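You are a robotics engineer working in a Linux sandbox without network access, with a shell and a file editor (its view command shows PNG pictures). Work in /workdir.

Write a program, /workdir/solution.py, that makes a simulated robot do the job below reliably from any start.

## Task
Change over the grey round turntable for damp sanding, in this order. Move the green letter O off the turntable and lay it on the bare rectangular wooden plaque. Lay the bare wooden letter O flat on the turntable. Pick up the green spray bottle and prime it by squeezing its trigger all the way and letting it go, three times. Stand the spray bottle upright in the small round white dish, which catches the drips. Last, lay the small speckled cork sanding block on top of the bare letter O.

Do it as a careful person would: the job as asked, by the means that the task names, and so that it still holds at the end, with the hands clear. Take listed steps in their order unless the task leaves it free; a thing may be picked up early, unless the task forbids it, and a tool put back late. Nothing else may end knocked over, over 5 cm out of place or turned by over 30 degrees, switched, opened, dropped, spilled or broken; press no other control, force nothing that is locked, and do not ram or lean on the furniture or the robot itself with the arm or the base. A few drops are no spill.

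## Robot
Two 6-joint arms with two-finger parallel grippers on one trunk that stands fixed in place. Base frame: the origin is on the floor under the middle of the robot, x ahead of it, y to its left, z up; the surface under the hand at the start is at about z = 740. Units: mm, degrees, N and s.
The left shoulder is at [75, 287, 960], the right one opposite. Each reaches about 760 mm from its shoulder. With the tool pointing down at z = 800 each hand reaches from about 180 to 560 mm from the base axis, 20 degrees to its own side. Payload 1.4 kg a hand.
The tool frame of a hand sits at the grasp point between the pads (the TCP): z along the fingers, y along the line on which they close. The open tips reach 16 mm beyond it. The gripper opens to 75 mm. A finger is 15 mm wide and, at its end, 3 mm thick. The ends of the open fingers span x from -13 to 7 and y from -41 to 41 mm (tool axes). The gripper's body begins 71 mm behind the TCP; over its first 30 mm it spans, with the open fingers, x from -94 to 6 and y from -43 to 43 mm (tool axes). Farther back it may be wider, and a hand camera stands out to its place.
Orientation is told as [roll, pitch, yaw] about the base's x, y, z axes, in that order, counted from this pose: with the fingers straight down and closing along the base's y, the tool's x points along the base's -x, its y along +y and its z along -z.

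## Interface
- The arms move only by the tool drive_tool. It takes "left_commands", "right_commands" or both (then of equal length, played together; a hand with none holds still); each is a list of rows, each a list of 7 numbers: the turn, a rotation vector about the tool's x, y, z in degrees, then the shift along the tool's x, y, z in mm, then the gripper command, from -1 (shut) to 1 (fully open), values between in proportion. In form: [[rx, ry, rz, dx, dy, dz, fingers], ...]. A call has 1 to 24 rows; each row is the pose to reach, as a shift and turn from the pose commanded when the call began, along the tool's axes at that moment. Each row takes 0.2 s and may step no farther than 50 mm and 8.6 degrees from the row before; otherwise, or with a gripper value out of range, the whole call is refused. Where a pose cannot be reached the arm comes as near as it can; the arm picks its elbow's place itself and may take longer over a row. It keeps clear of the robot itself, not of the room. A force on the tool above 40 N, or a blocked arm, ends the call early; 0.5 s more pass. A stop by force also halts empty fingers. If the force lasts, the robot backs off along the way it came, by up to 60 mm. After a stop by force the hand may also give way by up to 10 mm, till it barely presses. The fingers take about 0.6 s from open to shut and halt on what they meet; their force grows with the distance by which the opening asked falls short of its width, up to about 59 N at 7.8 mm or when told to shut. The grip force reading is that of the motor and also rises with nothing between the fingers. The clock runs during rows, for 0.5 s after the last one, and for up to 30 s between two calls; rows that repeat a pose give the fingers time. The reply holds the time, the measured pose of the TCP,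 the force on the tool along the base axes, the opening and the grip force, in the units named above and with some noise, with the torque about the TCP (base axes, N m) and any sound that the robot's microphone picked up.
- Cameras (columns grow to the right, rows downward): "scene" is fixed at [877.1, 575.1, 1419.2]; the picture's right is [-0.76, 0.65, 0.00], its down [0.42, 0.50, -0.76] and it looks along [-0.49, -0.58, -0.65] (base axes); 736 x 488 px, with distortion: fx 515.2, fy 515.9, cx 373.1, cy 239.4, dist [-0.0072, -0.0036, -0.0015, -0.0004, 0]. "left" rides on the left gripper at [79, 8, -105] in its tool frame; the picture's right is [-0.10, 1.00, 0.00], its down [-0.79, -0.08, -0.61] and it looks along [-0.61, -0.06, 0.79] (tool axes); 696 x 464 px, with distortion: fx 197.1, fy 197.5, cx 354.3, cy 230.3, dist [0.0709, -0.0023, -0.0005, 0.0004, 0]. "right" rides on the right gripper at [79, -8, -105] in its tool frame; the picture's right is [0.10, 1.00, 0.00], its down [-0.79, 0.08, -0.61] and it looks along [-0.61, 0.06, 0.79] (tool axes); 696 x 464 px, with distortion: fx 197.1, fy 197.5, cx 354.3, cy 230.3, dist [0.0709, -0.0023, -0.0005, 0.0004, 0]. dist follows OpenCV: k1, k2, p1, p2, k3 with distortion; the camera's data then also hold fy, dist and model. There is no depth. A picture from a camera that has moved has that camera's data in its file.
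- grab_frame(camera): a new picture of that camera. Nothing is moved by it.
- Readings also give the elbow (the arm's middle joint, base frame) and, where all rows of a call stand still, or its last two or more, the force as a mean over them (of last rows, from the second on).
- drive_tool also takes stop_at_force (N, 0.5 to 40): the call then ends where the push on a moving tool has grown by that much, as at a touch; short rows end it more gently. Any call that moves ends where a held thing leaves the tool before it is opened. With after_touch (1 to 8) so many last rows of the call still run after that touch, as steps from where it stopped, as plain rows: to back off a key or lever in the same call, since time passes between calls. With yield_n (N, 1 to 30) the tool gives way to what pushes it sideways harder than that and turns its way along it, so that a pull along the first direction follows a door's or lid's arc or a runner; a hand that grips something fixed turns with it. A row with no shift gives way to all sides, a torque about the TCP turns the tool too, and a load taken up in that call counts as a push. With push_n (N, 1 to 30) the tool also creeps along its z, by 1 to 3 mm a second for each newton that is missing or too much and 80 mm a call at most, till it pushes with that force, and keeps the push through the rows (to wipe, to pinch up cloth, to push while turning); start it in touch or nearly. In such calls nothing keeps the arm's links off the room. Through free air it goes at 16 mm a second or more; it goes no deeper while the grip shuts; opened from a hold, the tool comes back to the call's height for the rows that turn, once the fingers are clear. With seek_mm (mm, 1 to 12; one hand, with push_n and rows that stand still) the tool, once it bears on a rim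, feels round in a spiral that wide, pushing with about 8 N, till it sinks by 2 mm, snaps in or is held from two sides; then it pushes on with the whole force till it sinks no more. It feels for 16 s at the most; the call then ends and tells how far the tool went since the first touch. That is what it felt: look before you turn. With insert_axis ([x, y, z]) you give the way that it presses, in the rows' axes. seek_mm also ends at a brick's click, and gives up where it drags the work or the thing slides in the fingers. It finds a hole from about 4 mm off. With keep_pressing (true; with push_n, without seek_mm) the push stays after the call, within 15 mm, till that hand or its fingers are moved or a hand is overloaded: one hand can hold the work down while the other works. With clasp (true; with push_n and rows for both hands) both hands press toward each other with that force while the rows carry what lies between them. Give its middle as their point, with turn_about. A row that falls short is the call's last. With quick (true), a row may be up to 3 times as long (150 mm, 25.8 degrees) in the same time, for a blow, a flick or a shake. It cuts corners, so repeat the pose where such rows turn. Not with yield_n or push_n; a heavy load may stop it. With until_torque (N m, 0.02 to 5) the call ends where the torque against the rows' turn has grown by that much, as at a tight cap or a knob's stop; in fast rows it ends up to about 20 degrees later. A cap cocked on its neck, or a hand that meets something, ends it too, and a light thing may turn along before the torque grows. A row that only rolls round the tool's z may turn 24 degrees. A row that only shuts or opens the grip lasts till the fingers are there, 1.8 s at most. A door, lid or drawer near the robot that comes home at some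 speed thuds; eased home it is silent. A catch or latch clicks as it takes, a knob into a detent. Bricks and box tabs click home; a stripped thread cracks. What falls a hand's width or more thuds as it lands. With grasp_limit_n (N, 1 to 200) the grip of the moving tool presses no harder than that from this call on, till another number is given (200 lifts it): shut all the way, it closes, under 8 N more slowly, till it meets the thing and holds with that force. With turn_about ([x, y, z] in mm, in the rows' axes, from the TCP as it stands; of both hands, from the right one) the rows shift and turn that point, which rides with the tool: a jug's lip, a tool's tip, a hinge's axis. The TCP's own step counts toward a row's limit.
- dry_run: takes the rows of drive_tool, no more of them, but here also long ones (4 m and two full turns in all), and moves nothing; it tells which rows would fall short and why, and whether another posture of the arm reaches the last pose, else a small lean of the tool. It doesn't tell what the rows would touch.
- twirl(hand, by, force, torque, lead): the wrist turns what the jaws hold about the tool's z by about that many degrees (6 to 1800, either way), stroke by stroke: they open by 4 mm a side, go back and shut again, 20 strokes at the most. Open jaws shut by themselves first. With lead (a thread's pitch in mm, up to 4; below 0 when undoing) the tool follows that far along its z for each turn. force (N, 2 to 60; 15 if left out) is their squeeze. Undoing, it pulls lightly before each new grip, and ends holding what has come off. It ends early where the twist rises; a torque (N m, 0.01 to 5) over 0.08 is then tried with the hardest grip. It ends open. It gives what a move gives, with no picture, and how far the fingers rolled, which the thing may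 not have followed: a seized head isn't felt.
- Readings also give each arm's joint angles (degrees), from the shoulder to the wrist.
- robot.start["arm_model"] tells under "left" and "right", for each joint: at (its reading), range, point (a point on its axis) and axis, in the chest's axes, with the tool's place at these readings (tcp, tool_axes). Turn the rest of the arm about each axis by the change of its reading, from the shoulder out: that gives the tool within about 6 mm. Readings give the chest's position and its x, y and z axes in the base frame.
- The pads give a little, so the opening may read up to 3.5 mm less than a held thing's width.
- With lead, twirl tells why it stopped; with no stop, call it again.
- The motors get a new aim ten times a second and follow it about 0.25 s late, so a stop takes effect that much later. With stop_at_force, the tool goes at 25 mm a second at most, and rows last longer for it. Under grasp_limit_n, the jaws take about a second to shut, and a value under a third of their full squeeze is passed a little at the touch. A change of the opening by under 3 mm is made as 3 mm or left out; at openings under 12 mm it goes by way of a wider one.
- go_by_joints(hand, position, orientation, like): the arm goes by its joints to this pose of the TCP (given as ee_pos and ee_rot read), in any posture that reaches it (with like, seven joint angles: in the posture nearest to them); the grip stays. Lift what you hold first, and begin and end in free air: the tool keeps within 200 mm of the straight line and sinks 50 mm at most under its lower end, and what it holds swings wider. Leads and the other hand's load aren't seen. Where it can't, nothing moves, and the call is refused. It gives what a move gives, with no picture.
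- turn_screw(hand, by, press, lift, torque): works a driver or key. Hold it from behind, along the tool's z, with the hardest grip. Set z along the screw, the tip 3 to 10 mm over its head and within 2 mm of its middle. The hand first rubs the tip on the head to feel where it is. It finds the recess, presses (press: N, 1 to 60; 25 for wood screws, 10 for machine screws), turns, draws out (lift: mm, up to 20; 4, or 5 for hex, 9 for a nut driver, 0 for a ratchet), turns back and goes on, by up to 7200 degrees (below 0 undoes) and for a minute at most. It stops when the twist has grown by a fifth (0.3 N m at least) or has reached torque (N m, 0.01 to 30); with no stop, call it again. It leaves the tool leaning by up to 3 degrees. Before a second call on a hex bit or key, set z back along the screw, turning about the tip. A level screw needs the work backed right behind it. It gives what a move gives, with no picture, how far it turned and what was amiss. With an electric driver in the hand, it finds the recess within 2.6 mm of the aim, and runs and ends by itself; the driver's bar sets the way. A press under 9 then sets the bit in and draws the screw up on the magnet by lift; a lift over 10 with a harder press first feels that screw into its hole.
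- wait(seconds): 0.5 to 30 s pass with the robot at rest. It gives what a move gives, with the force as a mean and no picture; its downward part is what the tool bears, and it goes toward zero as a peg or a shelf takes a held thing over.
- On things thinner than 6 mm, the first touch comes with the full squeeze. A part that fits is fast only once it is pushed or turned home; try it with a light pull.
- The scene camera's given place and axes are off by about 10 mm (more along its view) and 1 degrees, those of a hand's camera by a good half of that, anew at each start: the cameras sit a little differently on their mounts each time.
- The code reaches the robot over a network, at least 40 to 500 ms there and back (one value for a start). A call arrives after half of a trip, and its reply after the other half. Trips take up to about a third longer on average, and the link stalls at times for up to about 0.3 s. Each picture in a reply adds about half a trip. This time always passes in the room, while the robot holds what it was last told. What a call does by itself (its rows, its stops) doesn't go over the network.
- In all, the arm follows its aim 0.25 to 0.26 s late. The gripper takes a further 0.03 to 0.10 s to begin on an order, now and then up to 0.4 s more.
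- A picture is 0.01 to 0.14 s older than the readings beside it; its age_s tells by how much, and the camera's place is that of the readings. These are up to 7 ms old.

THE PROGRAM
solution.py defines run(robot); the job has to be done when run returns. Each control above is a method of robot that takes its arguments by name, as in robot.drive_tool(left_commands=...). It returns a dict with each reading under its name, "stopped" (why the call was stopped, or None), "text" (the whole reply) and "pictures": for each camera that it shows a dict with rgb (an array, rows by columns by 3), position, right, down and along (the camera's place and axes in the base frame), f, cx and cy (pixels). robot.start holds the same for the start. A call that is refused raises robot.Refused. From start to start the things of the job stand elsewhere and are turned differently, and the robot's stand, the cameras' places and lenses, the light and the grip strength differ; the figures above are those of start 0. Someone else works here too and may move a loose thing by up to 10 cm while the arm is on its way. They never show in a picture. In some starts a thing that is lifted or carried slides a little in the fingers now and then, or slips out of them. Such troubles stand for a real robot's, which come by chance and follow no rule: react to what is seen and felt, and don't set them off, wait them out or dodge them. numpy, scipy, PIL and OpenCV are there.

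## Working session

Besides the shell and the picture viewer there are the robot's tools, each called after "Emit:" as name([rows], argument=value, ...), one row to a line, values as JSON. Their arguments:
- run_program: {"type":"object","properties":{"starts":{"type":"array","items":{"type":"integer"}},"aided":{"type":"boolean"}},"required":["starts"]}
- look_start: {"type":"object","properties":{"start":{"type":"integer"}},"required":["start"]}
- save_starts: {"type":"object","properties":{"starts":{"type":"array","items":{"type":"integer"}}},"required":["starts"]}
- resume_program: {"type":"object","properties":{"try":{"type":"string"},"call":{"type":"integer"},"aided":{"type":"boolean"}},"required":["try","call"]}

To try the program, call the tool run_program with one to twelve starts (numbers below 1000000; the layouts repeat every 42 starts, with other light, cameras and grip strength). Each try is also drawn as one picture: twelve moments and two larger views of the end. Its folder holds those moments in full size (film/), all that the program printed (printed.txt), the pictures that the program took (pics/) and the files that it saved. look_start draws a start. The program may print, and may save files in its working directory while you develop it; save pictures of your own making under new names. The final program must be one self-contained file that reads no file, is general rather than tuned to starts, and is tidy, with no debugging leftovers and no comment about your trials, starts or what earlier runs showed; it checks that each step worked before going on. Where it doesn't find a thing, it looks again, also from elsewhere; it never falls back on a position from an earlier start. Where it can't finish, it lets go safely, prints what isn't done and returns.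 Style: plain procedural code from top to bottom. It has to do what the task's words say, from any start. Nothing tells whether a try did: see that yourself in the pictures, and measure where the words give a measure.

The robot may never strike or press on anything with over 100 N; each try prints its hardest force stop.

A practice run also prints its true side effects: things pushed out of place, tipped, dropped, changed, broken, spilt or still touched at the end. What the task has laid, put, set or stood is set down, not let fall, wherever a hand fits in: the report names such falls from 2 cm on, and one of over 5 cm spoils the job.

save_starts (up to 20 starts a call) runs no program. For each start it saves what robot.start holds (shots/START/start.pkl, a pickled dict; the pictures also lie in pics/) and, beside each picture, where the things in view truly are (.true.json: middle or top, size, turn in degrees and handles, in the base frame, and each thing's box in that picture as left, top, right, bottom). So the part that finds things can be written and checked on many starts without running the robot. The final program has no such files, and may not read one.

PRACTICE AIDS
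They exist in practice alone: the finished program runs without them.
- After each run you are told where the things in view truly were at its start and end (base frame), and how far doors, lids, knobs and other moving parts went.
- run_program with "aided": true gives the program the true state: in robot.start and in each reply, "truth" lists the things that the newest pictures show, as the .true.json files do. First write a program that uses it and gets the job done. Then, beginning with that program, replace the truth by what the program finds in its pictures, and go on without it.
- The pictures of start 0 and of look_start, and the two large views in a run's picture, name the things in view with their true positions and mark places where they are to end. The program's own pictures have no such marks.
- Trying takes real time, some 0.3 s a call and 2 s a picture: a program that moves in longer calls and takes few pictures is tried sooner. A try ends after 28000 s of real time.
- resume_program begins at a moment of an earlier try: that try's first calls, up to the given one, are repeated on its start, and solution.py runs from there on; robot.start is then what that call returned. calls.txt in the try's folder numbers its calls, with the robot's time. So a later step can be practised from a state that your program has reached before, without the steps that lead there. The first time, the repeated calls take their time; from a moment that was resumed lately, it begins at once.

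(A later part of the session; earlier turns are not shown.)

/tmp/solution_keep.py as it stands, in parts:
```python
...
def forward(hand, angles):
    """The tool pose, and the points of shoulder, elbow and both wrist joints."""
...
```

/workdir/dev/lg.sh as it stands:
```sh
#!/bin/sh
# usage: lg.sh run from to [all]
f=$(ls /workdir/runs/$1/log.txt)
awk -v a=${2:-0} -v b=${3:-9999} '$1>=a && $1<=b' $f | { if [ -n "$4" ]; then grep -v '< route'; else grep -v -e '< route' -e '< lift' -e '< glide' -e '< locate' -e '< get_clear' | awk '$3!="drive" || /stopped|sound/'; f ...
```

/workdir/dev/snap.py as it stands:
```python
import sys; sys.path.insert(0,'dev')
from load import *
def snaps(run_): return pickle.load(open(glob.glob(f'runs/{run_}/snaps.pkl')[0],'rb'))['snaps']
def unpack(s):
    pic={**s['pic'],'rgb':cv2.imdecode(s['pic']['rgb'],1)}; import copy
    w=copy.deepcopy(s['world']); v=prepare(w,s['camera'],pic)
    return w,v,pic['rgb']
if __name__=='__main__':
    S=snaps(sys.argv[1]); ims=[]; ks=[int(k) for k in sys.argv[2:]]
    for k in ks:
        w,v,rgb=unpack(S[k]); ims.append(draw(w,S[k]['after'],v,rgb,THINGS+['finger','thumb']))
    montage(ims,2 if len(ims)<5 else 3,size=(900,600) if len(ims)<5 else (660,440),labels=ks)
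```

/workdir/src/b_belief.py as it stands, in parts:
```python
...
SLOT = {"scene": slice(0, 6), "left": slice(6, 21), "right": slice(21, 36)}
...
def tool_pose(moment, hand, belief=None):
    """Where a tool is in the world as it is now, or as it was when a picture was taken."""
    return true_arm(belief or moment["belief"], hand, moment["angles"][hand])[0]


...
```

View /workdir/runs/025_start17/film.png

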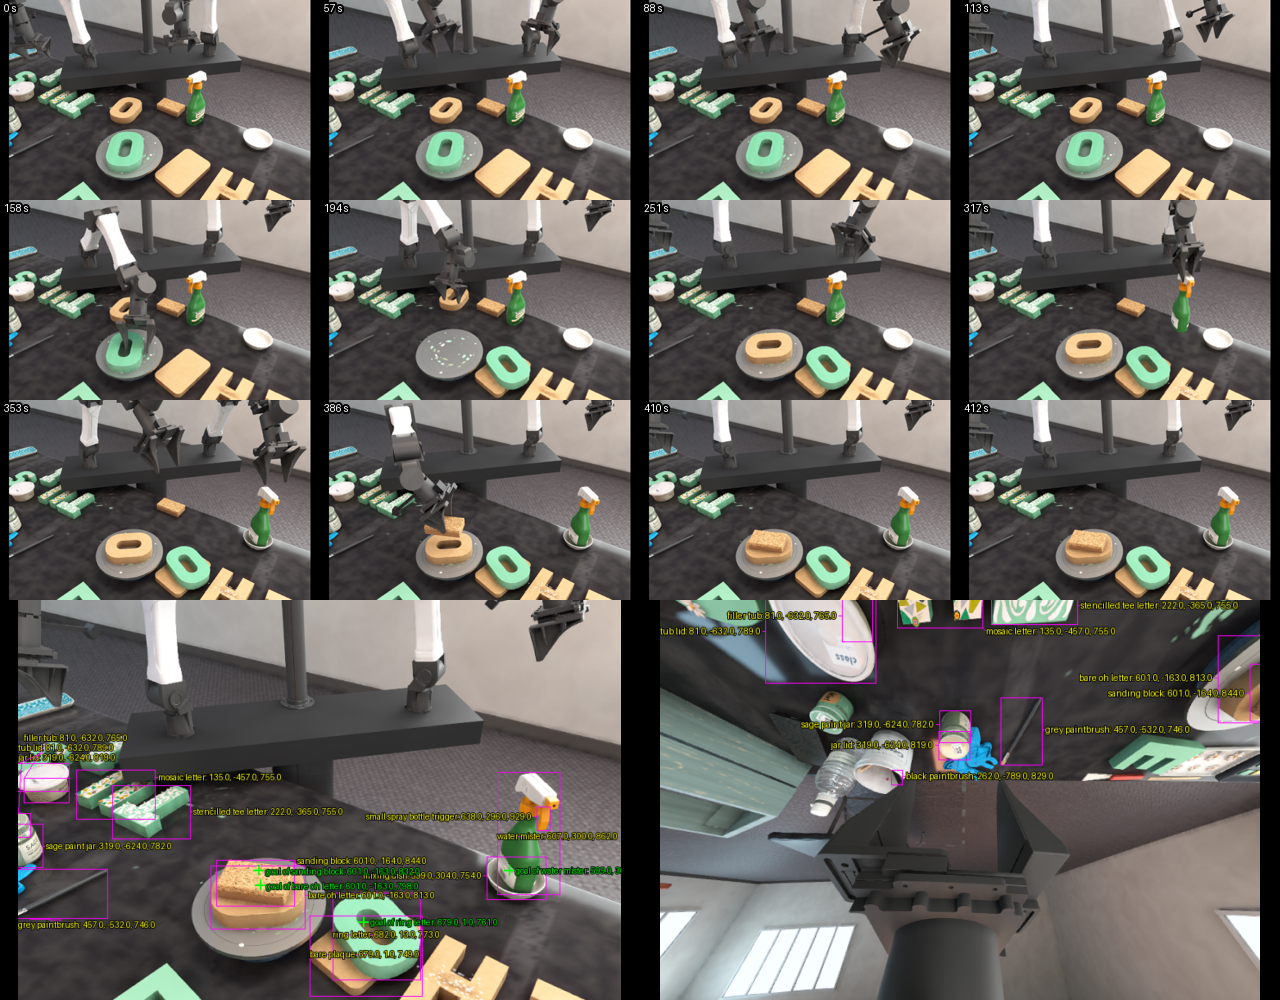

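```bash
cd /workdir; W=175 dev/lg.sh 025_start6 90 210
```

```text
 90 203.8 < travel [left] [333.8 121.5 1008.6] h-93 t45 miss [-0.2 0.7 -0.6]
 92 205.2 look#39 left bot | tur bot bar blo | (-3,-0,0)
 94 208.6 look#40 left bot | tur bot bar blo | (-3,0,0)
 94 208.6 < home_in [left] miss [0.9 1.9 -1.2] 0.1deg
 98 216.9 look#41 scene bot | tur gre bot bar dis pla blo | JUMP [bot] (-3,-0,0) bot(5,-3,7 t4/4)
 98 216.9 < pick [left, bottle]
119 239.0 < travel [left] [369.9 54.1 1022.5] h-14 t44 miss [-0.3 -0.5 1.4]
120 239.0 look#42 scene bot | tur gre bot bar dis pla blo | (-3,-0,0) bot(3,-2,7 t1/1)
124 252.6 < travel [right] [355.7 -10.8 942.8] h74 t91 miss [-0.6 -0.5 -0.1]
125 252.6 look#43 right bot? | | (-3,-0,0) bot(-1,-0,5 t1/1)
127 255.5 look#44 right bot? | | (-3,-0,0) bot(-1,0,4 t1/1)
128 257.7 < home_in [right] miss [-0.1 -0.6 0.4] 0.4deg
131 265.0 < squeeze_trigger [right] True
135 271.6 < squeeze_trigger [right] True
139 278.4 < squeeze_trigger [right] True
141 280.9 look#45 right bot? | | JUMP [bot] (-3,-0,0) bot(-1,-3,4 t6/5)
144 293.4 < travel [right] [233.6 -506.8 1050. ] h-50 t20 miss [-1. 0.1 -1.4]
146 296.7 < travel [left] [358.2 184.7 1043.1] h-15 t38 miss [1.1 -0.1 1.5]
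147 296.7 look#46 scene bot dis | tur gre bot bar dis pla blo | (-3,0,0) bot(0,0,3 t2/1)
148 296.7 look#47 scene dis | tur gre bot bar dis pla blo | (-3,0,0) bot(0,0,3 t2/1)
150 306.1 < travel [right] [346.3 -96.6 1015. ] h41 t52 miss [-1.4 -0.2 -0.9]
150 306.1 < watch_bottle [right]
152 307.7 look#48 scene bot dis | tur gre bot bar dis pla blo | (-3,-0,0) bot(-0,0,2 t1/0)
153 307.7 look#49 right bot dis | tur gre bot bar dis pla blo | (-3,-0,1) bot(-0,0,2 t1/0)
153 307.7 < home_in [left] miss [0.3 -0.9 2.6] 1.4deg
155 312.3 look#50 scene bot dis | tur gre bot bar dis pla blo | (-3,-0,1) bot(-0,-1,1 t1/1)
156 312.3 look#51 right bot dis | tur gre bot bar dis pla blo | (-3,-0,1) bot(-0,-0,2 t1/1)
157 316.2 < home_in [left] miss [1.7 0.3 0.3] 0.5deg
160 319.5 look#52 right bot dis? | tur gre bot bar pla blo | JUMP [bot] (-3,-0,1) bot(-1,-2,1 t3/2)
164 325.6 look#53 left bot | tur gre bot bar blo | (-3,-1,0) dis(-3,2,-0) bot(0,-1,0 t3/3)
164 325.6 < set_down [left, bottle, dish] True
165 325.6 look#54 scene dis bot | tur gre bot bar dis pla blo | (-3,-0,1) bot(-1,-1,0 t3/3)
166 325.6 look#55 scene bar blo | tur gre bot bar dis pla blo | (-3,-0,1) bot(-1,-1,0 t3/3)
166 325.6 < plan [block] cost 4.2 right [457.8 -44.9 762.7] h27 t52 spot False
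168 338.1 < travel [left] [233.6 506.8 1050. ] h50 t20 miss [-0.5 -1.1 -0.6]
170 342.4 < travel [right] [457.8 -44.9 822.7] h27 t52 miss [-0.4 -0.1 -0. ]
171 342.4 look#56 right blo | tur gre bar blo | (-3,-0,1) bot(-1,-1,1 t3/3)
173 345.6 look#57 right blo | tur gre bar blo | (-3,0,1) bot(-1,-1,1 t3/3)
173 345.6 < home_in [right] miss [0.8 0.8 0.9] 0.3deg
178 354.7 look#58 right blo | tur blo | (-3,-0,1) blo(1,2,0 t0/1) bot(-2,-1,1 t3/3)
178 354.7 < pick [right, block]
180 361.3 < travel [right] [636. -63.1 911. ] h15 t51 miss [-1.1 -0.7 -2.6]
181 361.3 look#59 right blo bar | tur gre bar blo | (-3,-0,1) blo(3,1,6 t5/2) bot(-1,-1,1 t3/3)
182 361.3 look#60 scene bar | tur gre bot bar dis pla blo | (-3,-1,1) blo(9,-0,14 t7/3) bot(-1,-0,1 t3/3)
184 365.7 look#61 right blo bar? | blo | (-3,-0,1) blo(5,0,10 t3/1) bot(-1,-1,1 t3/3)
184 365.7 < home_in [right] miss [-2.6 0.8 -1.3] 0.8deg
191 379.4 look#62 right blo | tur gre blo | JUMP [blo] (-4,-1,1) bar(-4,5,-0) blo(26,10,0) bot(-1,-1,1 t3/3) WHEEL 9.5
191 379.4 < set_down [right, block, bare O] True
192 379.4 look#63 scene bar? blo? | tur gre bot dis pla | (-4,-0,1) bar(-4,5,-0) blo(25,9,0) bot(-1,-1,1 t3/3)
194 387.8 < travel [right] [534.1 -248.8 1018.7] h31 t44 miss [-0.8 0.1 -0.3]
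195 387.8 look#64 right bar? blo | tur gre pla blo | JUMP [blo] (-4,-1,0) bar(-4,5,0) bot(-1,-1,2 t3/3)
198 399.8 < travel [left] [437.5 66.9 1023.9] h-33 t42 miss [-1.5 0.3 1.7]
200 401.1 look#65 left bar? | tur gre pla blo | (-4,-1,0) bar(-4,5,0) bot(-1,-1,2 t3/3)
203 410.5 < travel [left] [233.6 506.8 1050. ] h50 t20 miss [-0.3 0.1 -1.1]
205 416.8 < travel [right] [233.6 -506.8 1050. ] h-50 t20 miss [-3.4 1.3 1.1]
206 416.8 look#66 scene bar | tur gre bot bar dis pla blo | (-4,-1,0) bar(-3,4,0) bot(-1,-1,2 t3/3)
207 416.8 look#67 scene pla gre | tur gre bot bar dis pla blo | (-4,-1,0) bar(-2,4,0) bot(-1,-1,1 t3/3)
208 416.8 look#68 scene tur bar | tur gre bot bar dis pla blo | (-4,-1,0) bar(-2,4,0) bot(-1,-1,1 t3/3)
209 416.8 look#69 scene dis bot | tur gre bot bar dis pla blo | (-4,-1,0) bar(-2,4,0) bot(-1,-1,1 t3/3)
210 416.8 look#70 scene bar blo | tur gre bot bar dis pla blo | (-4,-1,0) bar(-2,3,0) bot(-1,-1,1 t3/3)
```

```bash
cd /workdir; cat src/c_vision.py
```

```text
# ---------------------------------------------------------------- pictures

def colour_maps(image):
    """How well each pixel suits each of the colours that the shapes name, from 0 to 1."""
    hue, rich, value = cv2.split(cv2.cvtColor(image, cv2.COLOR_RGB2HSV))
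    glare = ramp(value, 0.8, 0.95)
    warm = ramp(hue, 14, 20) * ramp(hue - 14 * glare, 56, 48)
    tan = warm * ramp(rich, 0.15, 0.25) * ramp(value, 0.15, 0.27)
    light = image.mean(2)
    speckle = cv2.blur(np.abs(light - cv2.medianBlur(light, 5)) / (light + 0.1), (5, 5))
    maps = {"tan": tan, "cork": tan * (0.2 + 0.8 * ramp(speckle, 0.006, 0.012)),
            "orange": warm * ramp(rich, 0.45, 0.6) * ramp(value, 0.2, 0.3),
            "mint": ramp(hue, 105, 125) * ramp(hue, 190, 175) * ramp(rich, 0.1, 0.2) * ramp(value, 0.14, 0.25),
            "green": ramp(hue, 90, 105) * ramp(hue, 160, 150) * ramp(rich, 0.1, 0.4) * ramp(value, 0.08, 0.14)}
    maps = {colour: np.maximum(suits, 0.4 * glare * ramp(rich, 0.45, 0.3)) for colour, suits in maps.items()}
    return {**maps, "white": ramp(rich, 0.3, 0.2) * ramp(value, 0.3, 0.6), "bright": ramp(value, 0.22, 0.45),
            "dark": ramp(value, 0.55, 0.4) * ramp(rich * value, 0.12, 0.07)}


def picture_pose(picture):
    axes = np.array([picture["right"], picture["down"], picture["along"]], float).T
    return pose(picture["position"], Rotation.from_matrix(axes).as_matrix())


def prepare(world, camera, picture):
    """A view: a picture with its colour maps, its lens and the arms' readings at its time."""
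    image = cv2.GaussianBlur(np.float32(picture["rgb"]) / 255, (0, 0), 0.6)
    T, mount = picture_pose(picture), world["mount"].get(camera)
    if camera in SIDE:
        world["angles"][camera] = backward(camera, T @ inv(mount))[0]
    return {"camera": camera, "image": image, "colours": colour_maps(image), "pose": T, "mount": mount,
            "angles": dict(world["angles"]), "width": dict(world["width"]),
            "focal": np.array([picture["f"], picture.get("fy", picture["f"])]),
            "centre": np.array([picture["cx"], picture["cy"]]), "lens": picture.get("dist", np.zeros(5))}


def project(view, points):
    """The pixels of points given in the camera's frame."""
    x, y = (np.clip(points[..., k] / np.maximum(points[..., 2], 1), -3, 3) for k in (0, 1))
    k1, k2, p1, p2, k3 = view["lens"]
    r = x * x + y * y
    gain = 1 + r * (k1 + r * (k2 + r * k3))
    bent = [x * gain + 2 * p1 * x * y + p2 * (r + 2 * x * x), y * gain + p1 * (r + 2 * y * y) + 2 * p2 * x * y]
    return np.stack(bent, -1) * view["focal"] + view["centre"]


def in_frame(view, pixels):
    return ((pixels > 3) & (pixels < np.array(view["image"].shape[1::-1]) - 4)).all(-1)


def sample(image, pixels):
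    return cv2.remap(image, np.float32(pixels), None, cv2.INTER_LINEAR, borderMode=cv2.BORDER_REPLICATE)


def sample_colours(view, colours, pixels):
    """For each row of pixels, how well they suit that row's colour."""
    values = np.zeros(pixels.shape[:2], np.float32)
    for colour in set(colours):
        values[colours == colour] = sample(view["colours"][colour], pixels[colours == colour])
    return values


def outline(shape, eye):
    """The edges that a shape shows to an eye: points, outward normals, whether it is a crease, colour."""
    found = []
    for piece in SHAPES[shape]:
        for points, normals in piece["skins"]:
            facing = (normals * (eye - points)).sum(-1)
            both = np.concatenate([points, normals, facing[..., None]], -1)
            for a, b in ((both, np.roll(both, 1, 1)), (both[:-1], both[1:])):
                flips = a[..., 6] * b[..., 6] < 0
                a, b = a[flips], b[flips]
                rim = a + (b - a) * a[:, 6:] / (a[:, 6:] - b[:, 6:])
                found.append((rim[:, :3], rim[:, 3:6], np.zeros(len(rim), bool), np.full(len(rim), piece["colour"])))
            for ring, up in ((0, -1), (-1, 1)):
                lid, side = up * (eye[2] - points[ring, :, 2]), facing[ring]
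                crease, shown = (lid > 0) & (side > 0), (lid > 0) | (side > 0)
                out = np.abs(lid)[:, None] * normals[ring] + np.outer(np.where(crease, -side, abs(side)), up * UP)
                found.append((points[ring][shown], out[shown], crease[shown], np.full(shown.sum(), piece["colour"])))
    points, normals, crease, colour = (np.concatenate(column) for column in zip(*found))
    return points, unit(normals), crease, colour


def expected_edges(belief, view, names):
    """The visible edges of some shapes in a picture, and how their pixels change with the state."""
    nearby = nudged(belief, np.vstack([np.zeros(STATES), 0.01 * np.eye(STATES)]))
    cameras = camera_pose(view, nearby)
    poses = {name: thing_pose(view, name, nearby) for name in names if name in belief["place"]}
    if view["camera"] in SIDE:
        fingers = finger_solids(tool_pose(view, view["camera"], nearby), view["width"][view["camera"]])
        poses.update({name: T for name, T in fingers if name in names})
    solids = all_solids(view, belief)
    columns = []
    for name, T in poses.items():
        seen_as = inv(cameras) @ T
        points, normals, crease, colour = outline(name, inv(seen_as[0])[:3, 3])
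        keep = in_frame(view, project(view, apply(seen_as[0], points))) & ~(crease & (colour == "dark"))
        keep[keep] = ~hidden(solids, apply(T[0], points[keep]), cameras[0, :3, 3])
        if keep.sum() < 15:
            continue
        spots = apply(seen_as, points[keep])
        pixels = project(view, spots)
        away = norm(spots[0], axis=1)
        along = project(view, spots[0] + np.cross(spots[0] / away[:, None], normals[keep] @ seen_as[0, :3, :3].T))
        across = (along - pixels[0])[:, ::-1] * [1, -1]
        scale = norm(across, axis=1) + 1e-9
        columns.append((np.full(keep.sum(), name), pixels[0], across / scale[:, None], crease[keep], colour[keep],
                        np.moveaxis(pixels[1:] - pixels[0], 0, -1) / 0.01, view["focal"][0] / spots[0, :, 2],
                        np.full(keep.sum(), keep.mean())))
    keys = "name", "pixel", "normal", "crease", "colour", "slope", "scale", "share"
    return dict(zip(keys, map(np.concatenate, zip(*columns))))


def match_edges(view, edges, pixels, reach):
    """Along each edge's normal, the offset of the best edge in the picture and how good that is."""
    steps = np.arange(-np.ceil(reach) - 3.5, np.ceil(reach) + 3.6, 0.5)
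    line = pixels[:, None] + steps[:, None] * edges["normal"][:, None]
    shades, suits = sample(view["image"], line), sample_colours(view, edges["colour"], line)
    jump = norm(shades[:, 7:-5] - shades[:, 5:-7], axis=-1)
    contrast = jump / (jump + 0.02 + 0.03 * norm(shades[:, 6:-6], axis=-1))
    inner = (suits[:, :-12] + suits[:, 2:-10] + suits[:, 3:-9]) / 3
    outer = (suits[:, 12:] + suits[:, 10:-2] + suits[:, 9:-3]) / 3
    quality = contrast * (0.15 + 0.85 * inner) * np.where(edges["crease"][:, None], 0.6 * outer, 1 - 0.5 * outer)
    quality = quality[:, 1:-1] * (jump[:, 1:-1] >= jump[:, 2:]) * (jump[:, 1:-1] >= jump[:, :-2])
    steps, rows = steps[7:-7], np.arange(len(pixels))
    best = (quality * np.exp(-0.5 * (steps / reach) ** 2)).argmax(1)
    a, b, c = (jump[rows, best + k] for k in range(3))
    return steps[best] + 0.5 * np.clip(0.5 * (a - c) / np.minimum(a - 2 * b + c, -1e-6), -0.5, 0.5), quality[rows, best]


def rim_score(view, colours, inner, outer):
    """For many tries side by side, how well pixels just inside and outside an outline suit it."""
    jump = norm(sample(view["image"], inner) - sample(view["image"], outer), axis=-1)
    inside, outside = sample_colours(view, colours, inner), sample_colours(view, colours, outer)
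    return (jump / (jump + 0.12) * (0.1 + 0.9 * inside) * (1 - 0.6 * outside) * in_frame(view, inner)).mean(0)


def rough_step(view, edges, cov):
    """Where the belief is vague, a step of the state that brings the outlines onto their colours."""
    rng = np.random.default_rng(0)
    rim = np.flatnonzero(~edges["crease"])
    rim = rim[::1 + len(rim) // 400]
    root = np.linalg.cholesky(cov + 1e-9 * np.eye(STATES))
    _, size, ways = np.linalg.svd(edges["slope"][rim].reshape(-1, STATES) @ root, full_matrices=False)
    ways = root @ ways[size > 1.5 * np.sqrt(len(rim))].T
    if not ways.size:
        return np.zeros(STATES)
    moves = edges["slope"][rim] @ ways
    middle, spread = np.zeros(ways.shape[1]), np.full(ways.shape[1], 1.4)
    for gap in (8, 6, 4, 3, 2.5):
        tries = middle + spread * rng.standard_normal((400, len(middle)))
        pixels = edges["pixel"][rim, None] + np.swapaxes(moves @ tries.T, 1, 2)
        aside = gap * edges["normal"][rim, None]
        score = rim_score(view, edges["colour"][rim], pixels - aside, pixels + aside) - 0.002 * (tries ** 2).sum(1)
        best = tries[np.argsort(-score)[:20]]
        middle, spread = best.mean(0), 1.2 * best.std(0)
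    return ways @ middle


def fit(belief, view, names, rough=True):
    """The belief updated by the edges of some shapes, and for each the quality and the visible share."""
    known = inv(belief["cov"])
    step, information, marks = np.zeros(STATES), known, {}
    for reaches in ((), (8, 5, 4), (3, 2, 2))[not rough:]:
        edges = expected_edges(nudged(belief, step), view, names)
        if not edges:
            return belief, {}
        if not reaches:
            step = rough_step(view, edges, belief["cov"])
            continue
        slope = np.einsum("nk,nks->ns", edges["normal"], edges["slope"])
        _, owner, counts = np.unique(edges["name"], return_inverse=True, return_counts=True)
        trust = 20 / np.maximum(counts, 80)[owner] / (0.3 ** 2 + (0.6 * edges["scale"]) ** 2)
        slack = np.maximum(1, 0.8 * edges["scale"])
        origin = step
        for reach in reaches:
            offset, quality = match_edges(view, edges, edges["pixel"] + edges["slope"] @ (step - origin), reach + 1)
            wanted = offset + slope @ step
            for _ in range(3):
                miss = (wanted - slope @ step) / slack
                weight = trust * quality / (1 + (miss / (0.35 * reach)) ** 2)
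                information = known + slope.T @ (weight[:, None] * slope)
                step = np.linalg.solve(information, slope.T @ (weight * wanted))
        agrees = quality * ramp(np.abs(wanted - slope @ step) / slack, 1.6, 0.6)
        for name in set(edges["name"]):
            own = edges["name"] == name
            marks[name] = agrees[own].sum() / np.where(edges["crease"][own], 0.6, 1).sum(), edges["share"][own][0]
    return {**nudged(belief, step), "cov": inv(information)}, marks


# ---------------------------------------------------------------- finding things

CELL, TILE = 5.0, 12
FIELD = pose([-120, -840, 0])[:3, 3] + CELL * np.moveaxis(np.mgrid[:18 * TILE, :28 * TILE, :1][..., 0], 0, -1)
LYING = [pose([0, 0, 23.5], turn("x", side)) @ pose([0, 0, -90]) for side in (98, -98)]
RESTS = {name: [pose([0, 0, 0], turn("z", heading)) for heading in headings] for name, headings in
         {"turntable": [0], "dish": [0], "bottle": range(0, 360, 30),
          **dict.fromkeys(["green O", "bare O", "plaque", "block"], range(0, 180, 12))}.items()}
FALLEN = [pose([0, 0, 0], turn("z", heading)) @ T for T in LYING for heading in range(0, 360, 12)]
SURE = {"turntable": 0.38, "green O": 0.42, "bottle": 0.33, "bare O": 0.47, "dish": 0.46, "plaque": 0.48, "block": 0.48}
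LIKELY = 0.55  # the part of such a merit that bears out a place where a thing is expected
COARSEST = 4.0  # mm a pixel, beyond which a picture is not searched


def candidates(belief, view, name, rests, near):
    """The poses, tile by tile over the table, at which a thing's outline suits the picture best."""
    camera = camera_pose(view, belief)
    spots = FIELD + ground(belief, name, FIELD)[..., None] * UP
    body = SHAPES[name][0]
    middle = spots + apply(rests[0], (body["low"] + body["high"])[None] / 2)[0, 2] * UP
    pixels = project(view, apply(inv(camera), middle))
    suits = cv2.blur(sample(view["colours"][body["colour"]], pixels) * in_frame(view, pixels), (13, 13))
    others = [(other, T) for other, T in belief["place"].items()
              if not belief["holder"][other] and name not in CARRIERS.get(other, ())]
    allowed = (suits > 0.25) & (distance(others, spots + 25 * UP) > 8)
    allowed &= norm(spots - camera[:3, 3], axis=-1) < COARSEST * view["focal"][0]
    if near is not None:
        allowed &= norm(FIELD[..., :2] - near[:2], axis=-1) < 170
    tiles = np.c_[np.argwhere(allowed) // TILE, spots[allowed][:, 2]]
    found = []
    for tile in np.unique(tiles, axis=0):
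        places = spots[allowed][(tiles == tile).all(1)]
        for rest in rests:
            points, normals, crease, colour = outline(name, apply(inv(rest), camera[None, :3, 3] - places.mean(0))[0])
            rim = np.flatnonzero(~crease)
            rim = rim[::1 + len(rim) // 80]
            inner, outer = (project(view, apply(inv(camera), apply(rest, points[rim] + side * normals[rim])[:, None] + places))
                            for side in (-4, 4))
            score = rim_score(view, colour[rim], inner, outer)
            found.append((score.max(), pose(places[score.argmax()]) @ rest))
    chosen = []
    for _, T in sorted(found, key=lambda item: -item[0])[:60]:
        if all(np.max(np.divide(apart(T, other), (15, 20))) > 1 for other in chosen):
            chosen.append(T)
    return chosen[:7]


def face_points(name):
    """Points all over the face that tells a thing: its top, or the bottle's shoulder."""
    body = SHAPES[name][0]
    if name == "bottle":
        points = body["skins"][0][0].reshape(-1, 3)
        return points[(points[:, 2] > 85) & (points[:, 2] < 135)]
    points = (FIELD[:45, :45] - FIELD[22, 22]).reshape(-1, 3) + body["high"][2] * UP
    return points[part_distance(body, points - 4.5 * UP) < -4]


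FACES = {name: face_points(name) for name in THINGS}


def face_evidence(belief, view, name):
    """How much of a thing's face has its colour in a picture, from 0 to 1."""
    camera, T = camera_pose(view, belief), thing_pose(view, name, belief)
    points = apply(T, FACES[name])
    pixels = project(view, apply(inv(camera), points))
    pixels = pixels[in_frame(view, pixels) & ~hidden(all_solids(view, belief), points, camera[:3, 3])][None]
    above = np.array([thing_pose(view, other, belief)[:3, 3] - T[:3, 3] for other in belief["place"]])
    shaded = ((norm(above[:, :2], axis=1) < 70) & (above[:, 2] > 5)).any()
    if pixels.shape[1] < 20 or (shaded and name in ("plaque", "dish")):
        return 0.7
    suits = ramp(np.mean(sample(view["colours"][SHAPES[name][0]["colour"]], pixels) > 0.35), 0.45, 0.9)
    if name == "plaque":
        shades = sample(view["image"], pixels)[0]
        usual = np.median(shades, 0)
        suits *= ramp(np.mean(norm(shades - usual, axis=1) < 0.15 * norm(usual)), 0.3, 0.85)
    return suits


def judge(belief, view, name, marks):
    """How well a picture bears out a thing's place, and how well it shows that place, both from 0 to 1."""
    if name not in marks:
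        return 0, 0
    quality, share = marks[name]
    coarseness = norm(camera_pose(view, belief)[:3, 3] - thing_pose(view, name, belief)[:3, 3]) / view["focal"][0]
    return (quality * ramp(share, 0, 0.35) * (0.3 + 0.7 * face_evidence(belief, view, name)),
            ramp(share, 0.15, 0.45) * ramp(coarseness, COARSEST, 0.7 * COARSEST))


def try_place(belief, view, name, T, doubt, rough=False):
    """A thing fitted to a picture from a guess: how good the fit is, and its place."""
    trial, marks = fit(with_thing(belief, name, T, doubt, belief["holder"].get(name)), view, [name], rough)
    return judge(trial, view, name, marks)[0], trial["place"][name]


def search(world, belief, view, name, anywhere):
    """The best fit of a thing where it is believed to be, else around there or all over the table."""
    found = [(0, None)]
    place = belief["place"].get(name)
    if belief["holder"].get(name):
        for droop in (0, -12, 12, -25, 25):
            found.append(try_place(belief, view, name, pose([0, 0, 0], turn("y", droop)) @ place, GRIPPED, True))
            if found[-1][0] > SURE[name] + 0.1:
                break
        return max(found, key=lambda item: item[0])
    if place is not None:
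        found.append(try_place(belief, view, name, place, doubt_at_rest(name, place), True))
    near = None if anywhere or place is None else place[:3, 3]
    for rests in [RESTS[name]] + [FALLEN] * (name == "bottle" and name in world["touched"]):
        if max(quality for quality, _ in found) < SURE[name] + 0.12:
            for T in candidates(without(belief, name), view, name, rests, near):
                found.append(try_place(belief, view, name, T, doubt_at_rest(name, T)))
    return max(found, key=lambda item: item[0])


def drifted(world, view):
    """The belief grown less sure since the last picture."""
    belief, drift = world["belief"], np.zeros(STATES)
    for hand in SIDE:
        moved = np.abs(view["angles"][hand] - world["last angles"][hand]).max()
        drift[SLOT[hand]] = np.multiply(ARM_DRIFT, min(1, 0.2 + moved / 25))
    for name, holder in belief["holder"].items():
        drift[SLOT[name]] = GRIP_DRIFT if holder else REST_DRIFT
    world["last angles"] = view["angles"]
    return {**belief, "cov": belief["cov"] + np.diag(drift ** 2)}


def lost(world, name):
    return world["credit"][name] < LIKELY * SURE[name]


def vouched_for(world, name):
    """Whether what has been laid on a thing is still seen there, so that the thing itself must be beneath it."""
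    places = world["belief"]["place"]
    loads = [load for load in world["touched"] if name in CARRIERS[load] and not world["belief"]["holder"][load]]
    return any(norm((places[load] - places[name])[:2, 3]) < 50 and not lost(world, load) for load in loads)


def study(world, view, wanted=(), anywhere=False):
    """Updates the belief by a picture, finds anew what has moved, and returns the things recognised.

    A thing's credit is the best merit that it has had in its place, until a picture shows it missing there.
    A hand's camera sees too little of a bottle that hangs from that same hand.
    """
    belief = drifted(world, view)
    things = [name for name in THINGS if (name, belief["holder"].get(name)) != ("bottle", view["camera"])]
    fitted, marks = fit(belief, view, things + FINGERS)
    good = [name for name, (quality, _) in marks.items()
            if quality > (LIKELY * SURE[name] if name in THINGS and not belief["holder"][name] else 0.18)]
    belief = fitted if len(good) == len(marks) else fit(belief, view, good)[0]
    seen = []
    for name in things:
        quality, telling = judge(fitted, view, name, marks)
        credit = max(quality, world["credit"][name] * (1 - telling * ramp(quality / SURE[name], 0.45, 0.2)))
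        if vouched_for(world, name):
            credit = max(credit, world["credit"][name])
        elif name in wanted or (telling > 0.5 and quality < LIKELY * SURE[name]):
            better, place = search(world, belief, view, name, anywhere and name in wanted)
            holder = belief["holder"].get(name)
            if holder or (telling > 0.5 and better and apart(place, belief["place"][name])[0] < 50):
                rival = quality + (0.15 if holder else 0.08)
            else:
                rival = credit + 0.08 if anywhere or credit < LIKELY * SURE[name] else np.inf
            if better > max(SURE[name], rival):
                doubt = GRIPPED if holder else np.multiply(doubt_at_rest(name, place), [3, 3, 1, 1, 1, 2.5])
                belief = with_thing(belief, name, place, doubt, holder)
                belief = fit(belief, view, [name], rough=False)[0]
                quality, credit, world["witnesses"][name] = better, better, set()
        if quality > LIKELY * SURE[name]:
            seen.append(name)
        if quality > SURE[name]:
            world["witnesses"][name].add(view["camera"])
        world["credit"][name] = credit
    world["belief"] = belief
    return seen


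def bare_table(belief, view):
    """The cells of the field that a picture shows as bare table."""
    camera = camera_pose(view, belief)
    points = FIELD + (TABLE + 16) * UP
    pixels = project(view, apply(inv(camera), points))
    free = in_frame(view, pixels) & (sample(view["colours"]["dark"], pixels) > 0.5)
    free &= norm(points - camera[:3, 3], axis=-1) < COARSEST * view["focal"][0]
    free[free] = ~hidden(all_solids(view, belief), points[free], camera[:3, 3])
    return free


def signed_gap(mask):
    """For each cell of the field, how far it lies outside a region."""
    mask = np.uint8(mask)
    return CELL * (cv2.distanceTransform(1 - mask, cv2.DIST_L2, 5) - cv2.distanceTransform(mask, cv2.DIST_L2, 5) - 0.5)


def hull_gap(points):
    """For each cell of the field, how far it lies outside the convex hull of some points."""
    area = np.zeros(FIELD.shape[:2], np.uint8)
    cells = np.int32((points[:, :2] - FIELD[0, 0, :2])[:, ::-1] / CELL)
    return signed_gap(cv2.fillConvexPoly(area, cv2.convexHull(cells), 1))


def chart_table(world):
    """Maps where other things may stand, and where there is surely table.

    The table's edge runs between the robot and the job's things, so there is table among and just behind them.
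    """
    clutter = ~np.any([bare_table(world["belief"], view) for view in world["views"]], 0)
    places, feet = world["belief"]["place"], []
    for name, T in places.items():
        clutter &= side_distance(SHAPES[name][0]["rows"], apply(inv(T), FIELD + (T[2, 3] + 27) * UP)) > 9
        feet += [point for point in apply(T, cloud(name, 6)) if point[2] < T[2, 3] + 1 < TABLE + 20]
    world["clutter gap"] = signed_gap(cv2.morphologyEx(np.uint8(clutter), cv2.MORPH_OPEN, np.ones((3, 3))))
    world["outside"] = hull_gap(np.array([T[:3, 3] for T in places.values()]))
    world["off table"] = hull_gap(np.vstack([feet, feet + 250 * unit(np.array(feet) * [1, 1, 0])]))
```

```bash
cd /workdir; W=175 dev/lg.sh 025_start6 174 191 all; python dev/snap.py 025_start6 58 59 60 61 62 64
```

```text
174 349.8 drive r 9 [466.4 -51.1 744.9] w 74.9 f 0.0 [-0.9 -0.5 2.4] 
174 349.8 < glide [right] miss [-2.6 -0.9 -2.1] 0.2deg
175 350.8 drive r 1 [468.6 -51. 746.2] w 74.9 f 0.1 [-1.4 -1.5 -2.2] 
175 350.8 < glide [right] miss [-0.4 -0.8 -0.8] 0.3deg
176 352.2 drive r 2 [469.8 -52. 746. ] w 61.0 f 60.2 [-1.5 -0.3 -0.5] 
177 354.7 drive r 9 [471.3 -51.4 795.3] w 61.0 f 60.3 [0.5 -0.1 -2.8] 
177 354.7 < lift [right]
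178 354.7 look#58 right blo | tur blo | (-3,-0,1) blo(1,2,0 t0/1) bot(-2,-1,1 t3/3)
178 354.7 < pick [right, block]
180 361.3 drive r 18 [645.3 -66.5 893.7] w 61.0 f 59.4 [-4.7 -2.5 -0.9] 
180 361.3 < travel [right] [636. -63.1 911. ] h15 t51 miss [-1.1 -0.7 -2.6]
181 361.3 look#59 right blo bar | tur gre bar blo | (-3,-0,1) blo(3,1,6 t5/2) bot(-1,-1,1 t3/3)
182 361.3 look#60 scene bar | tur gre bot bar dis pla blo | (-3,-1,1) blo(9,-0,14 t7/3) bot(-1,-0,1 t3/3)
182 361.3 < locate [bare O]
183 365.7 drive r 5 [642.2 -63.3 862. ] w 61.0 f 59.4 [6.5 2.4 0. ] 
183 365.7 < glide [right] miss [-2.6 0.1 -1.5] 0.2deg
184 365.7 look#61 right blo bar? | blo | (-3,-0,1) blo(5,0,10 t3/1) bot(-1,-1,1 t3/3)
184 365.7 < home_in [right] miss [-2.6 0.8 -1.3] 0.8deg
185 370.8 drive r 8 [647.4 -63.4 840.9] w 61.0 f 59.7 [-2.5 0.3 2.6] 
185 370.8 < glide [right] miss [2.7 0. 7.5] 1.2deg
186 372.0 drive r 2 [647.9 -59.6 840.7] w 61.0 f 59.9 [-4.9 -2.1 0.9] 
186 372.0 < glide [right] miss [3.1 3.9 7.4] 1.5deg
187 374.3 drive r 8 [656.6 -59.9 836.7] w 61.0 f 60.0 [-0.8 0.5 5.9] 
187 374.3 < glide [right] miss [11.2 3.2 20.2] 3.9deg
188 375.7 drive r 3 [657.9 -59.3 838. ] w 61.0 f 59.2 [3. 1.6 -1.1] 
189 377.1 drive r 2 [657.2 -59.1 837.1] w 74.9 f 0.1 [3.2 1.5 0. ] 
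190 379.4 drive r 8 [655.7 -59.3 893.8] w 74.9 f 0.0 [-6.4 -2.7 -2.5] 
190 379.4 < glide [right] miss [-1.7 -0.3 -3.4] 0.5deg
191 379.4 look#62 right blo | tur gre blo | JUMP [blo] (-4,-1,1) bar(-4,5,-0) blo(26,10,0) bot(-1,-1,1 t3/3) WHEEL 9.5
191 379.4 < set_down [right, block, bare O] True
```

View /tmp/a.png

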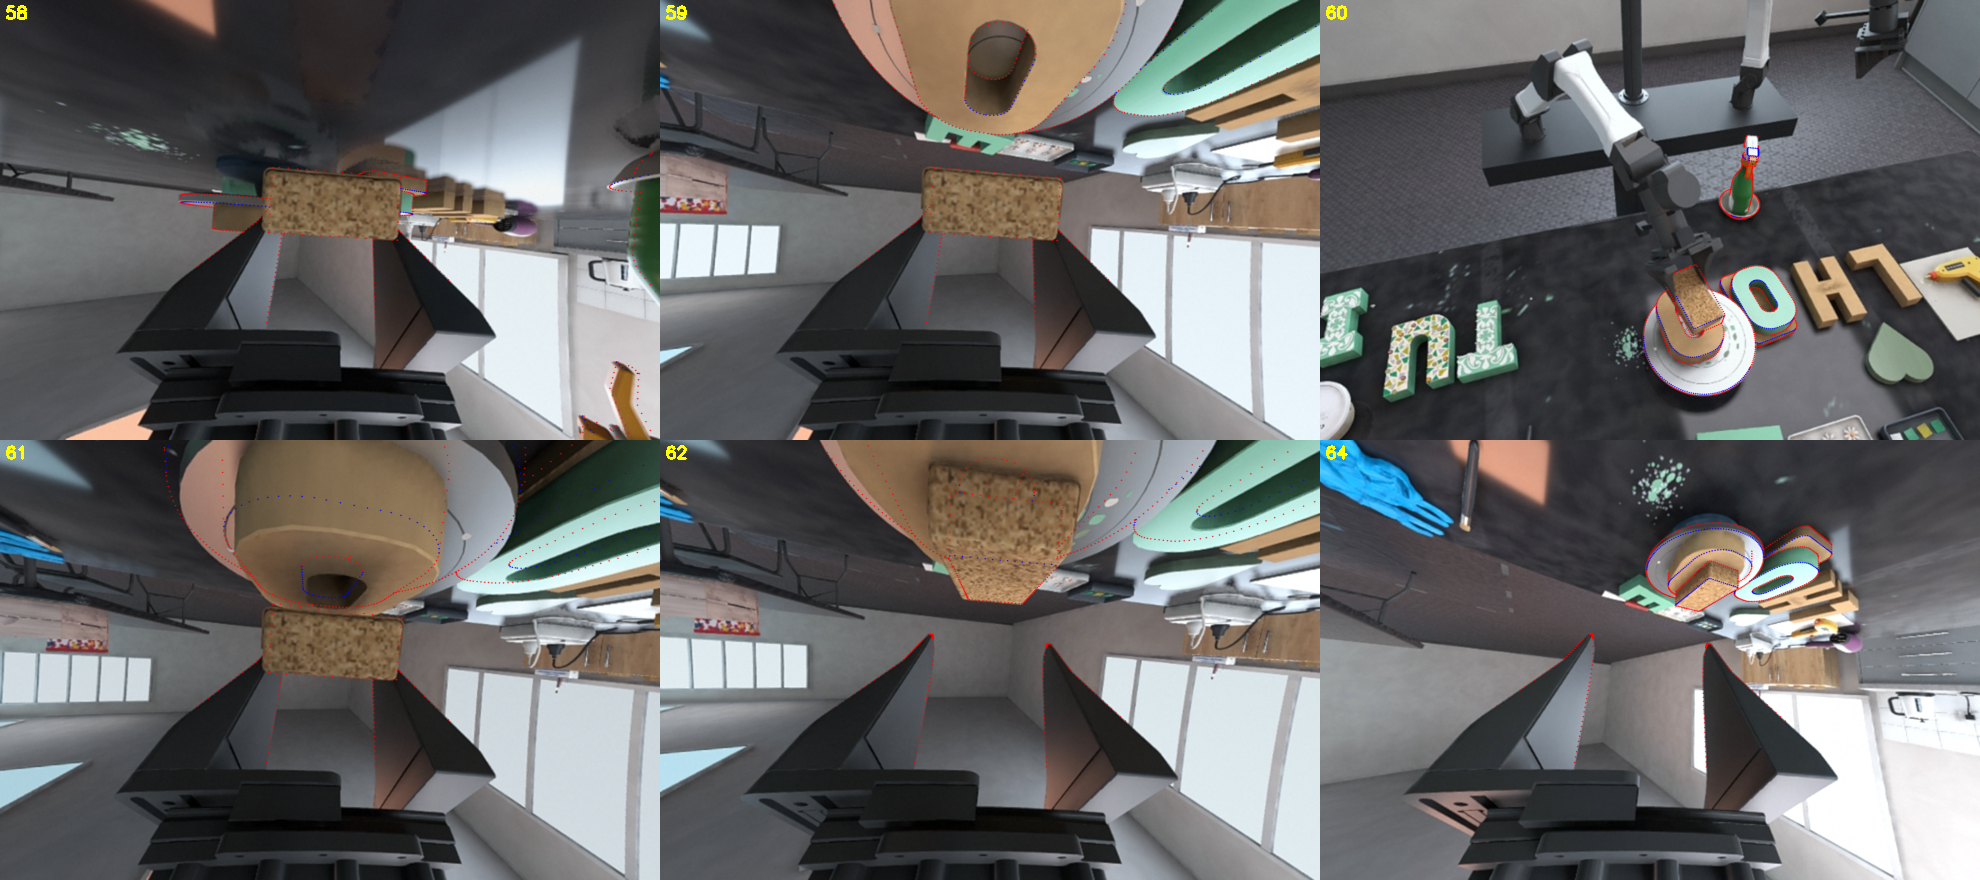

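```bash
cd /workdir; cat src/b_belief.py; cat > /tmp/q.py <<'E'
import sys; sys.path.insert(0,'dev')
from snap import *
S=snaps('025_start6')
for k in range(57,63):
    s=S[k]; t=s['truth']; t=t['things'] if isinstance(t,dict) else t
    b=[x for x in t if x['name']=='sanding block']
    w=s['world']; w2={**w,'belief':s['after']}
    print(k,s['camera'],w['angles']['right'],forward('right',w['angles']['right'])[0][:3,3],'tool before',tool_pose(w,'right')[:3,3],'after',tool_pose(w2,'right')[:3,3],b and (b[0]['centre'],b[0].get('tilt')), s['after']['error'][SLOT['right']][:9], s['pic'].get('age_s'))
E
python /tmp/q.py
```

```text
# ---------------------------------------------------------------- what is believed
# The filter's state: the twist of the scene camera; for each arm the offsets of its six joints,
# the shift of its base and the twist of its camera; and a twist for each thing.

SLOT = {"scene": slice(0, 6), "left": slice(6, 21), "right": slice(21, 36)}
SLOT.update({name: slice(36 + 6 * k, 42 + 6 * k) for k, name in enumerate(THINGS)})
STATES = 36 + 6 * len(THINGS)
SCENE_DOUBT = [8, 8, 15, 0.9, 0.9, 0.9]
ARM_DOUBT = [0.4, 0.4, 0.7, 3.5, 1.2, 2, 6, 4, 3, 4, 4, 6, 0.5, 0.5, 0.5]
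ARM_DRIFT = [0.03, 0.05, 0.05, 0.15, 0.1, 0.15, 0.3, 0.3, 0.3, 0, 0, 0, 0, 0, 0]
RESTING = [10, 10, 0.5, 0.3, 0.3, 8]
LEANING = [5, 5, 1, 4, 4, 8]
REST_DRIFT = [0.4, 0.4, 0, 0, 0, 0.3]
GRIPPED = [5, 2, 5, 3, 5, 3]
GRIP_DRIFT = [1, 0.3, 1, 0.5, 1.5, 0.5]


def first_belief():
    """Nothing found yet. A wrist that reads wrongly in pitch still has its fingertips near their reading."""
    spread = np.diag(np.r_[SCENE_DOUBT, ARM_DOUBT, ARM_DOUBT, np.ones(STATES - 36)])
    for hand in SIDE:
        first = SLOT[hand].start
        spread[first + 6, first + 3] = 240 * np.radians(ARM_DOUBT[3])
    return {"error": np.zeros(STATES), "cov": spread @ spread.T, "place": {}, "holder": {}}


def with_thing(belief, name, place, doubt, holder=None):
    """The belief with a thing put anew: on its own, or in the tool frame of the hand that holds it."""
    cov, slot = belief["cov"].copy(), SLOT[name]
    cov[slot], cov[:, slot] = 0, 0
    cov[slot, slot] = np.diag(np.square(doubt))
    return {"error": belief["error"], "cov": cov, "place": {**belief["place"], name: place},
            "holder": {**belief["holder"], name: holder}}


def doubt_at_rest(name, T):
    """How closely a guessed place holds. A bottle may lean, unless it stands on the table."""
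    return LEANING if name == "bottle" and (T[2, 3] > TABLE + 5 or not upright(T)) else RESTING


def without(belief, name):
    return {**belief, **{key: {k: v for k, v in belief[key].items() if k != name} for key in ("place", "holder")}}


def nudged(belief, step):
    """The belief moved by one step of the state, or by many side by side."""
    places = {}
    for name, T in belief["place"].items():
        pivot = np.zeros(3) if belief["holder"][name] else T[:3, 3]
        places[name] = pose(pivot) @ twist(step[..., SLOT[name]]) @ pose(-pivot) @ T
    return {**belief, "error": belief["error"] + step, "place": places}


def true_arm(belief, hand, angles):
    """Where the tool and the joints truly are at these joint readings."""
    error = belief["error"][..., SLOT[hand]]
    T, joints = forward(hand, angles + error[..., :6])
    return pose(error[..., 6:9]) @ T, joints + error[..., None, 6:9]


def readings_for(belief, hand, T):
    """The joint readings that put the tool truly at a pose, and the margin to the arm's limits."""
    error = belief["error"][SLOT[hand]]
    angles, stretch = backward(hand, pose(-error[6:9]) @ T)
    angles = angles - error[:6]
    return angles, np.minimum(stretch / 1.5, np.minimum(angles - JOINT_LOW, JOINT_HIGH - angles).min(-1))


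def tool_pose(moment, hand, belief=None):
    """Where a tool is in the world as it is now, or as it was when a picture was taken."""
    return true_arm(belief or moment["belief"], hand, moment["angles"][hand])[0]


def thing_pose(moment, name, belief=None):
    belief = belief or moment["belief"]
    holder = belief["holder"][name]
    return tool_pose(moment, holder, belief) @ belief["place"][name] if holder else belief["place"][name]


def camera_pose(view, belief):
    camera = view["camera"]
    mount = twist(belief["error"][..., SLOT[camera]][..., -6:])
    if camera == "scene":
        return view["pose"] @ mount
    return tool_pose(view, camera, belief) @ view["mount"] @ mount


def held(world, hand):
    return next((name for name, holder in world["belief"]["holder"].items() if holder == hand), None)


def finger_solids(T, width):
    return [("finger", T @ pose([0, width / 2, 0])), ("thumb", T @ pose([0, -width / 2, 0]))]


def arm_solids(belief, hand, angles, width):
    """One arm as (shape, pose) pairs, its camera last."""
    T, joints = true_arm(belief, hand, angles)
    solids = [("shoulder", pose(joints[0]))]
    for shape, a, b in zip(("upper arm", "forearm", "wrist"), joints, joints[1:]):
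        solids.append((shape, pose(a, Rotation.align_vectors(b - a, UP)[0].as_matrix())))
    return solids + finger_solids(T, width) + [("palm", T), ("camera", T)]


def all_solids(view, belief):
    """Everything known that can stand in a camera's way."""
    solids = [("stand", np.eye(4))] + [(name, thing_pose(view, name, belief)) for name in belief["place"]]
    for hand in SIDE:
        arm = arm_solids(belief, hand, view["angles"][hand], view["width"][hand])
        solids += arm[:-1] if hand == view["camera"] else arm
    return solids


def ground(belief, name, points):
    """The height at which a thing would rest with its middle over each point."""
    height = np.full(points.shape[:-1], TABLE)
    for other in CARRIERS.get(name, ()):
        if other in belief["place"] and not belief["holder"][other]:
            T = belief["place"][other]
            over = side_distance(SHAPES[other][0]["rows"][-1:], apply(inv(T), points)) < 0
            height = np.where(over, np.maximum(height, T[2, 3] + TOPS[other]), height)
    return height


CARRIERS = {"green O": ["turntable", "plaque"], "bare O": ["turntable"], "bottle": ["dish"],
            "block": ["turntable", "bare O"]}
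57 right [ 32.2  35.9 117.8 -19.9  93.4   5.3] [469.6 -49.5 782.8] tool before [458.2 -43.2 798.1] after [458.4 -43.5 798.5] ([482.0, -34.0, 755.0], 0) [ -0.1   0.4  -0.4  -5.5   0.7  -1.7 -29.6  -0.9   2.5] 0.036
58 right [ 32.   33.9 116.8 -16.4  93.9   5.4] [471.4 -51.3 795.8] tool before [460.4 -45.4 811.4] after [460.2 -45.2 811.4] ([484.0, -34.0, 804.0], 0) [ -0.1   0.4  -0.3  -5.5   0.6  -1.7 -29.7  -0.9   2.6] 0.047
59 right [22.6 56.8 47.8 29.6 95.1  7.2] [649.7 -64.9 902.4] tool before [639.  -62.4 917.5] after [641.  -58.9 923.8] ([666.0, -51.0, 912.0], 5) [  0.1  -0.1  -0.3  -6.    0.6  -1.3 -28.5  -0.5   2. ] 0.035
60 scene [22.6 56.8 47.8 29.6 95.1  7.2] [649.7 -64.9 902.4] tool before [641.  -58.9 923.8] after [640.9 -58.9 923.8] ([659.0, -54.0, 899.0], 7) [  0.1  -0.1  -0.3  -6.    0.6  -1.3 -28.5  -0.6   1.8] 0.04
61 right [ 24.2  54.1  63.5  14.1 100.1   9.6] [642.  -62.7 862.4] tool before [632.4 -56.4 884.5] after [632.4 -56.4 884.5] ([656.0, -54.0, 866.0], 3) [  0.1  -0.1  -0.3  -6.    0.6  -1.3 -28.5  -0.6   1.8] 0.048
62 right [23.9 53.7 59.  15.7 99.8  8.4] [655.8 -59.6 894.5] tool before [645.1 -53.9 917.8] after [643.3 -54.5 915.6] ([670.0, -49.0, 844.0], 0) [  0.1  -0.1  -0.2  -5.8   0.5  -1.2 -29.7  -0.7   1.7] 0.049
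```

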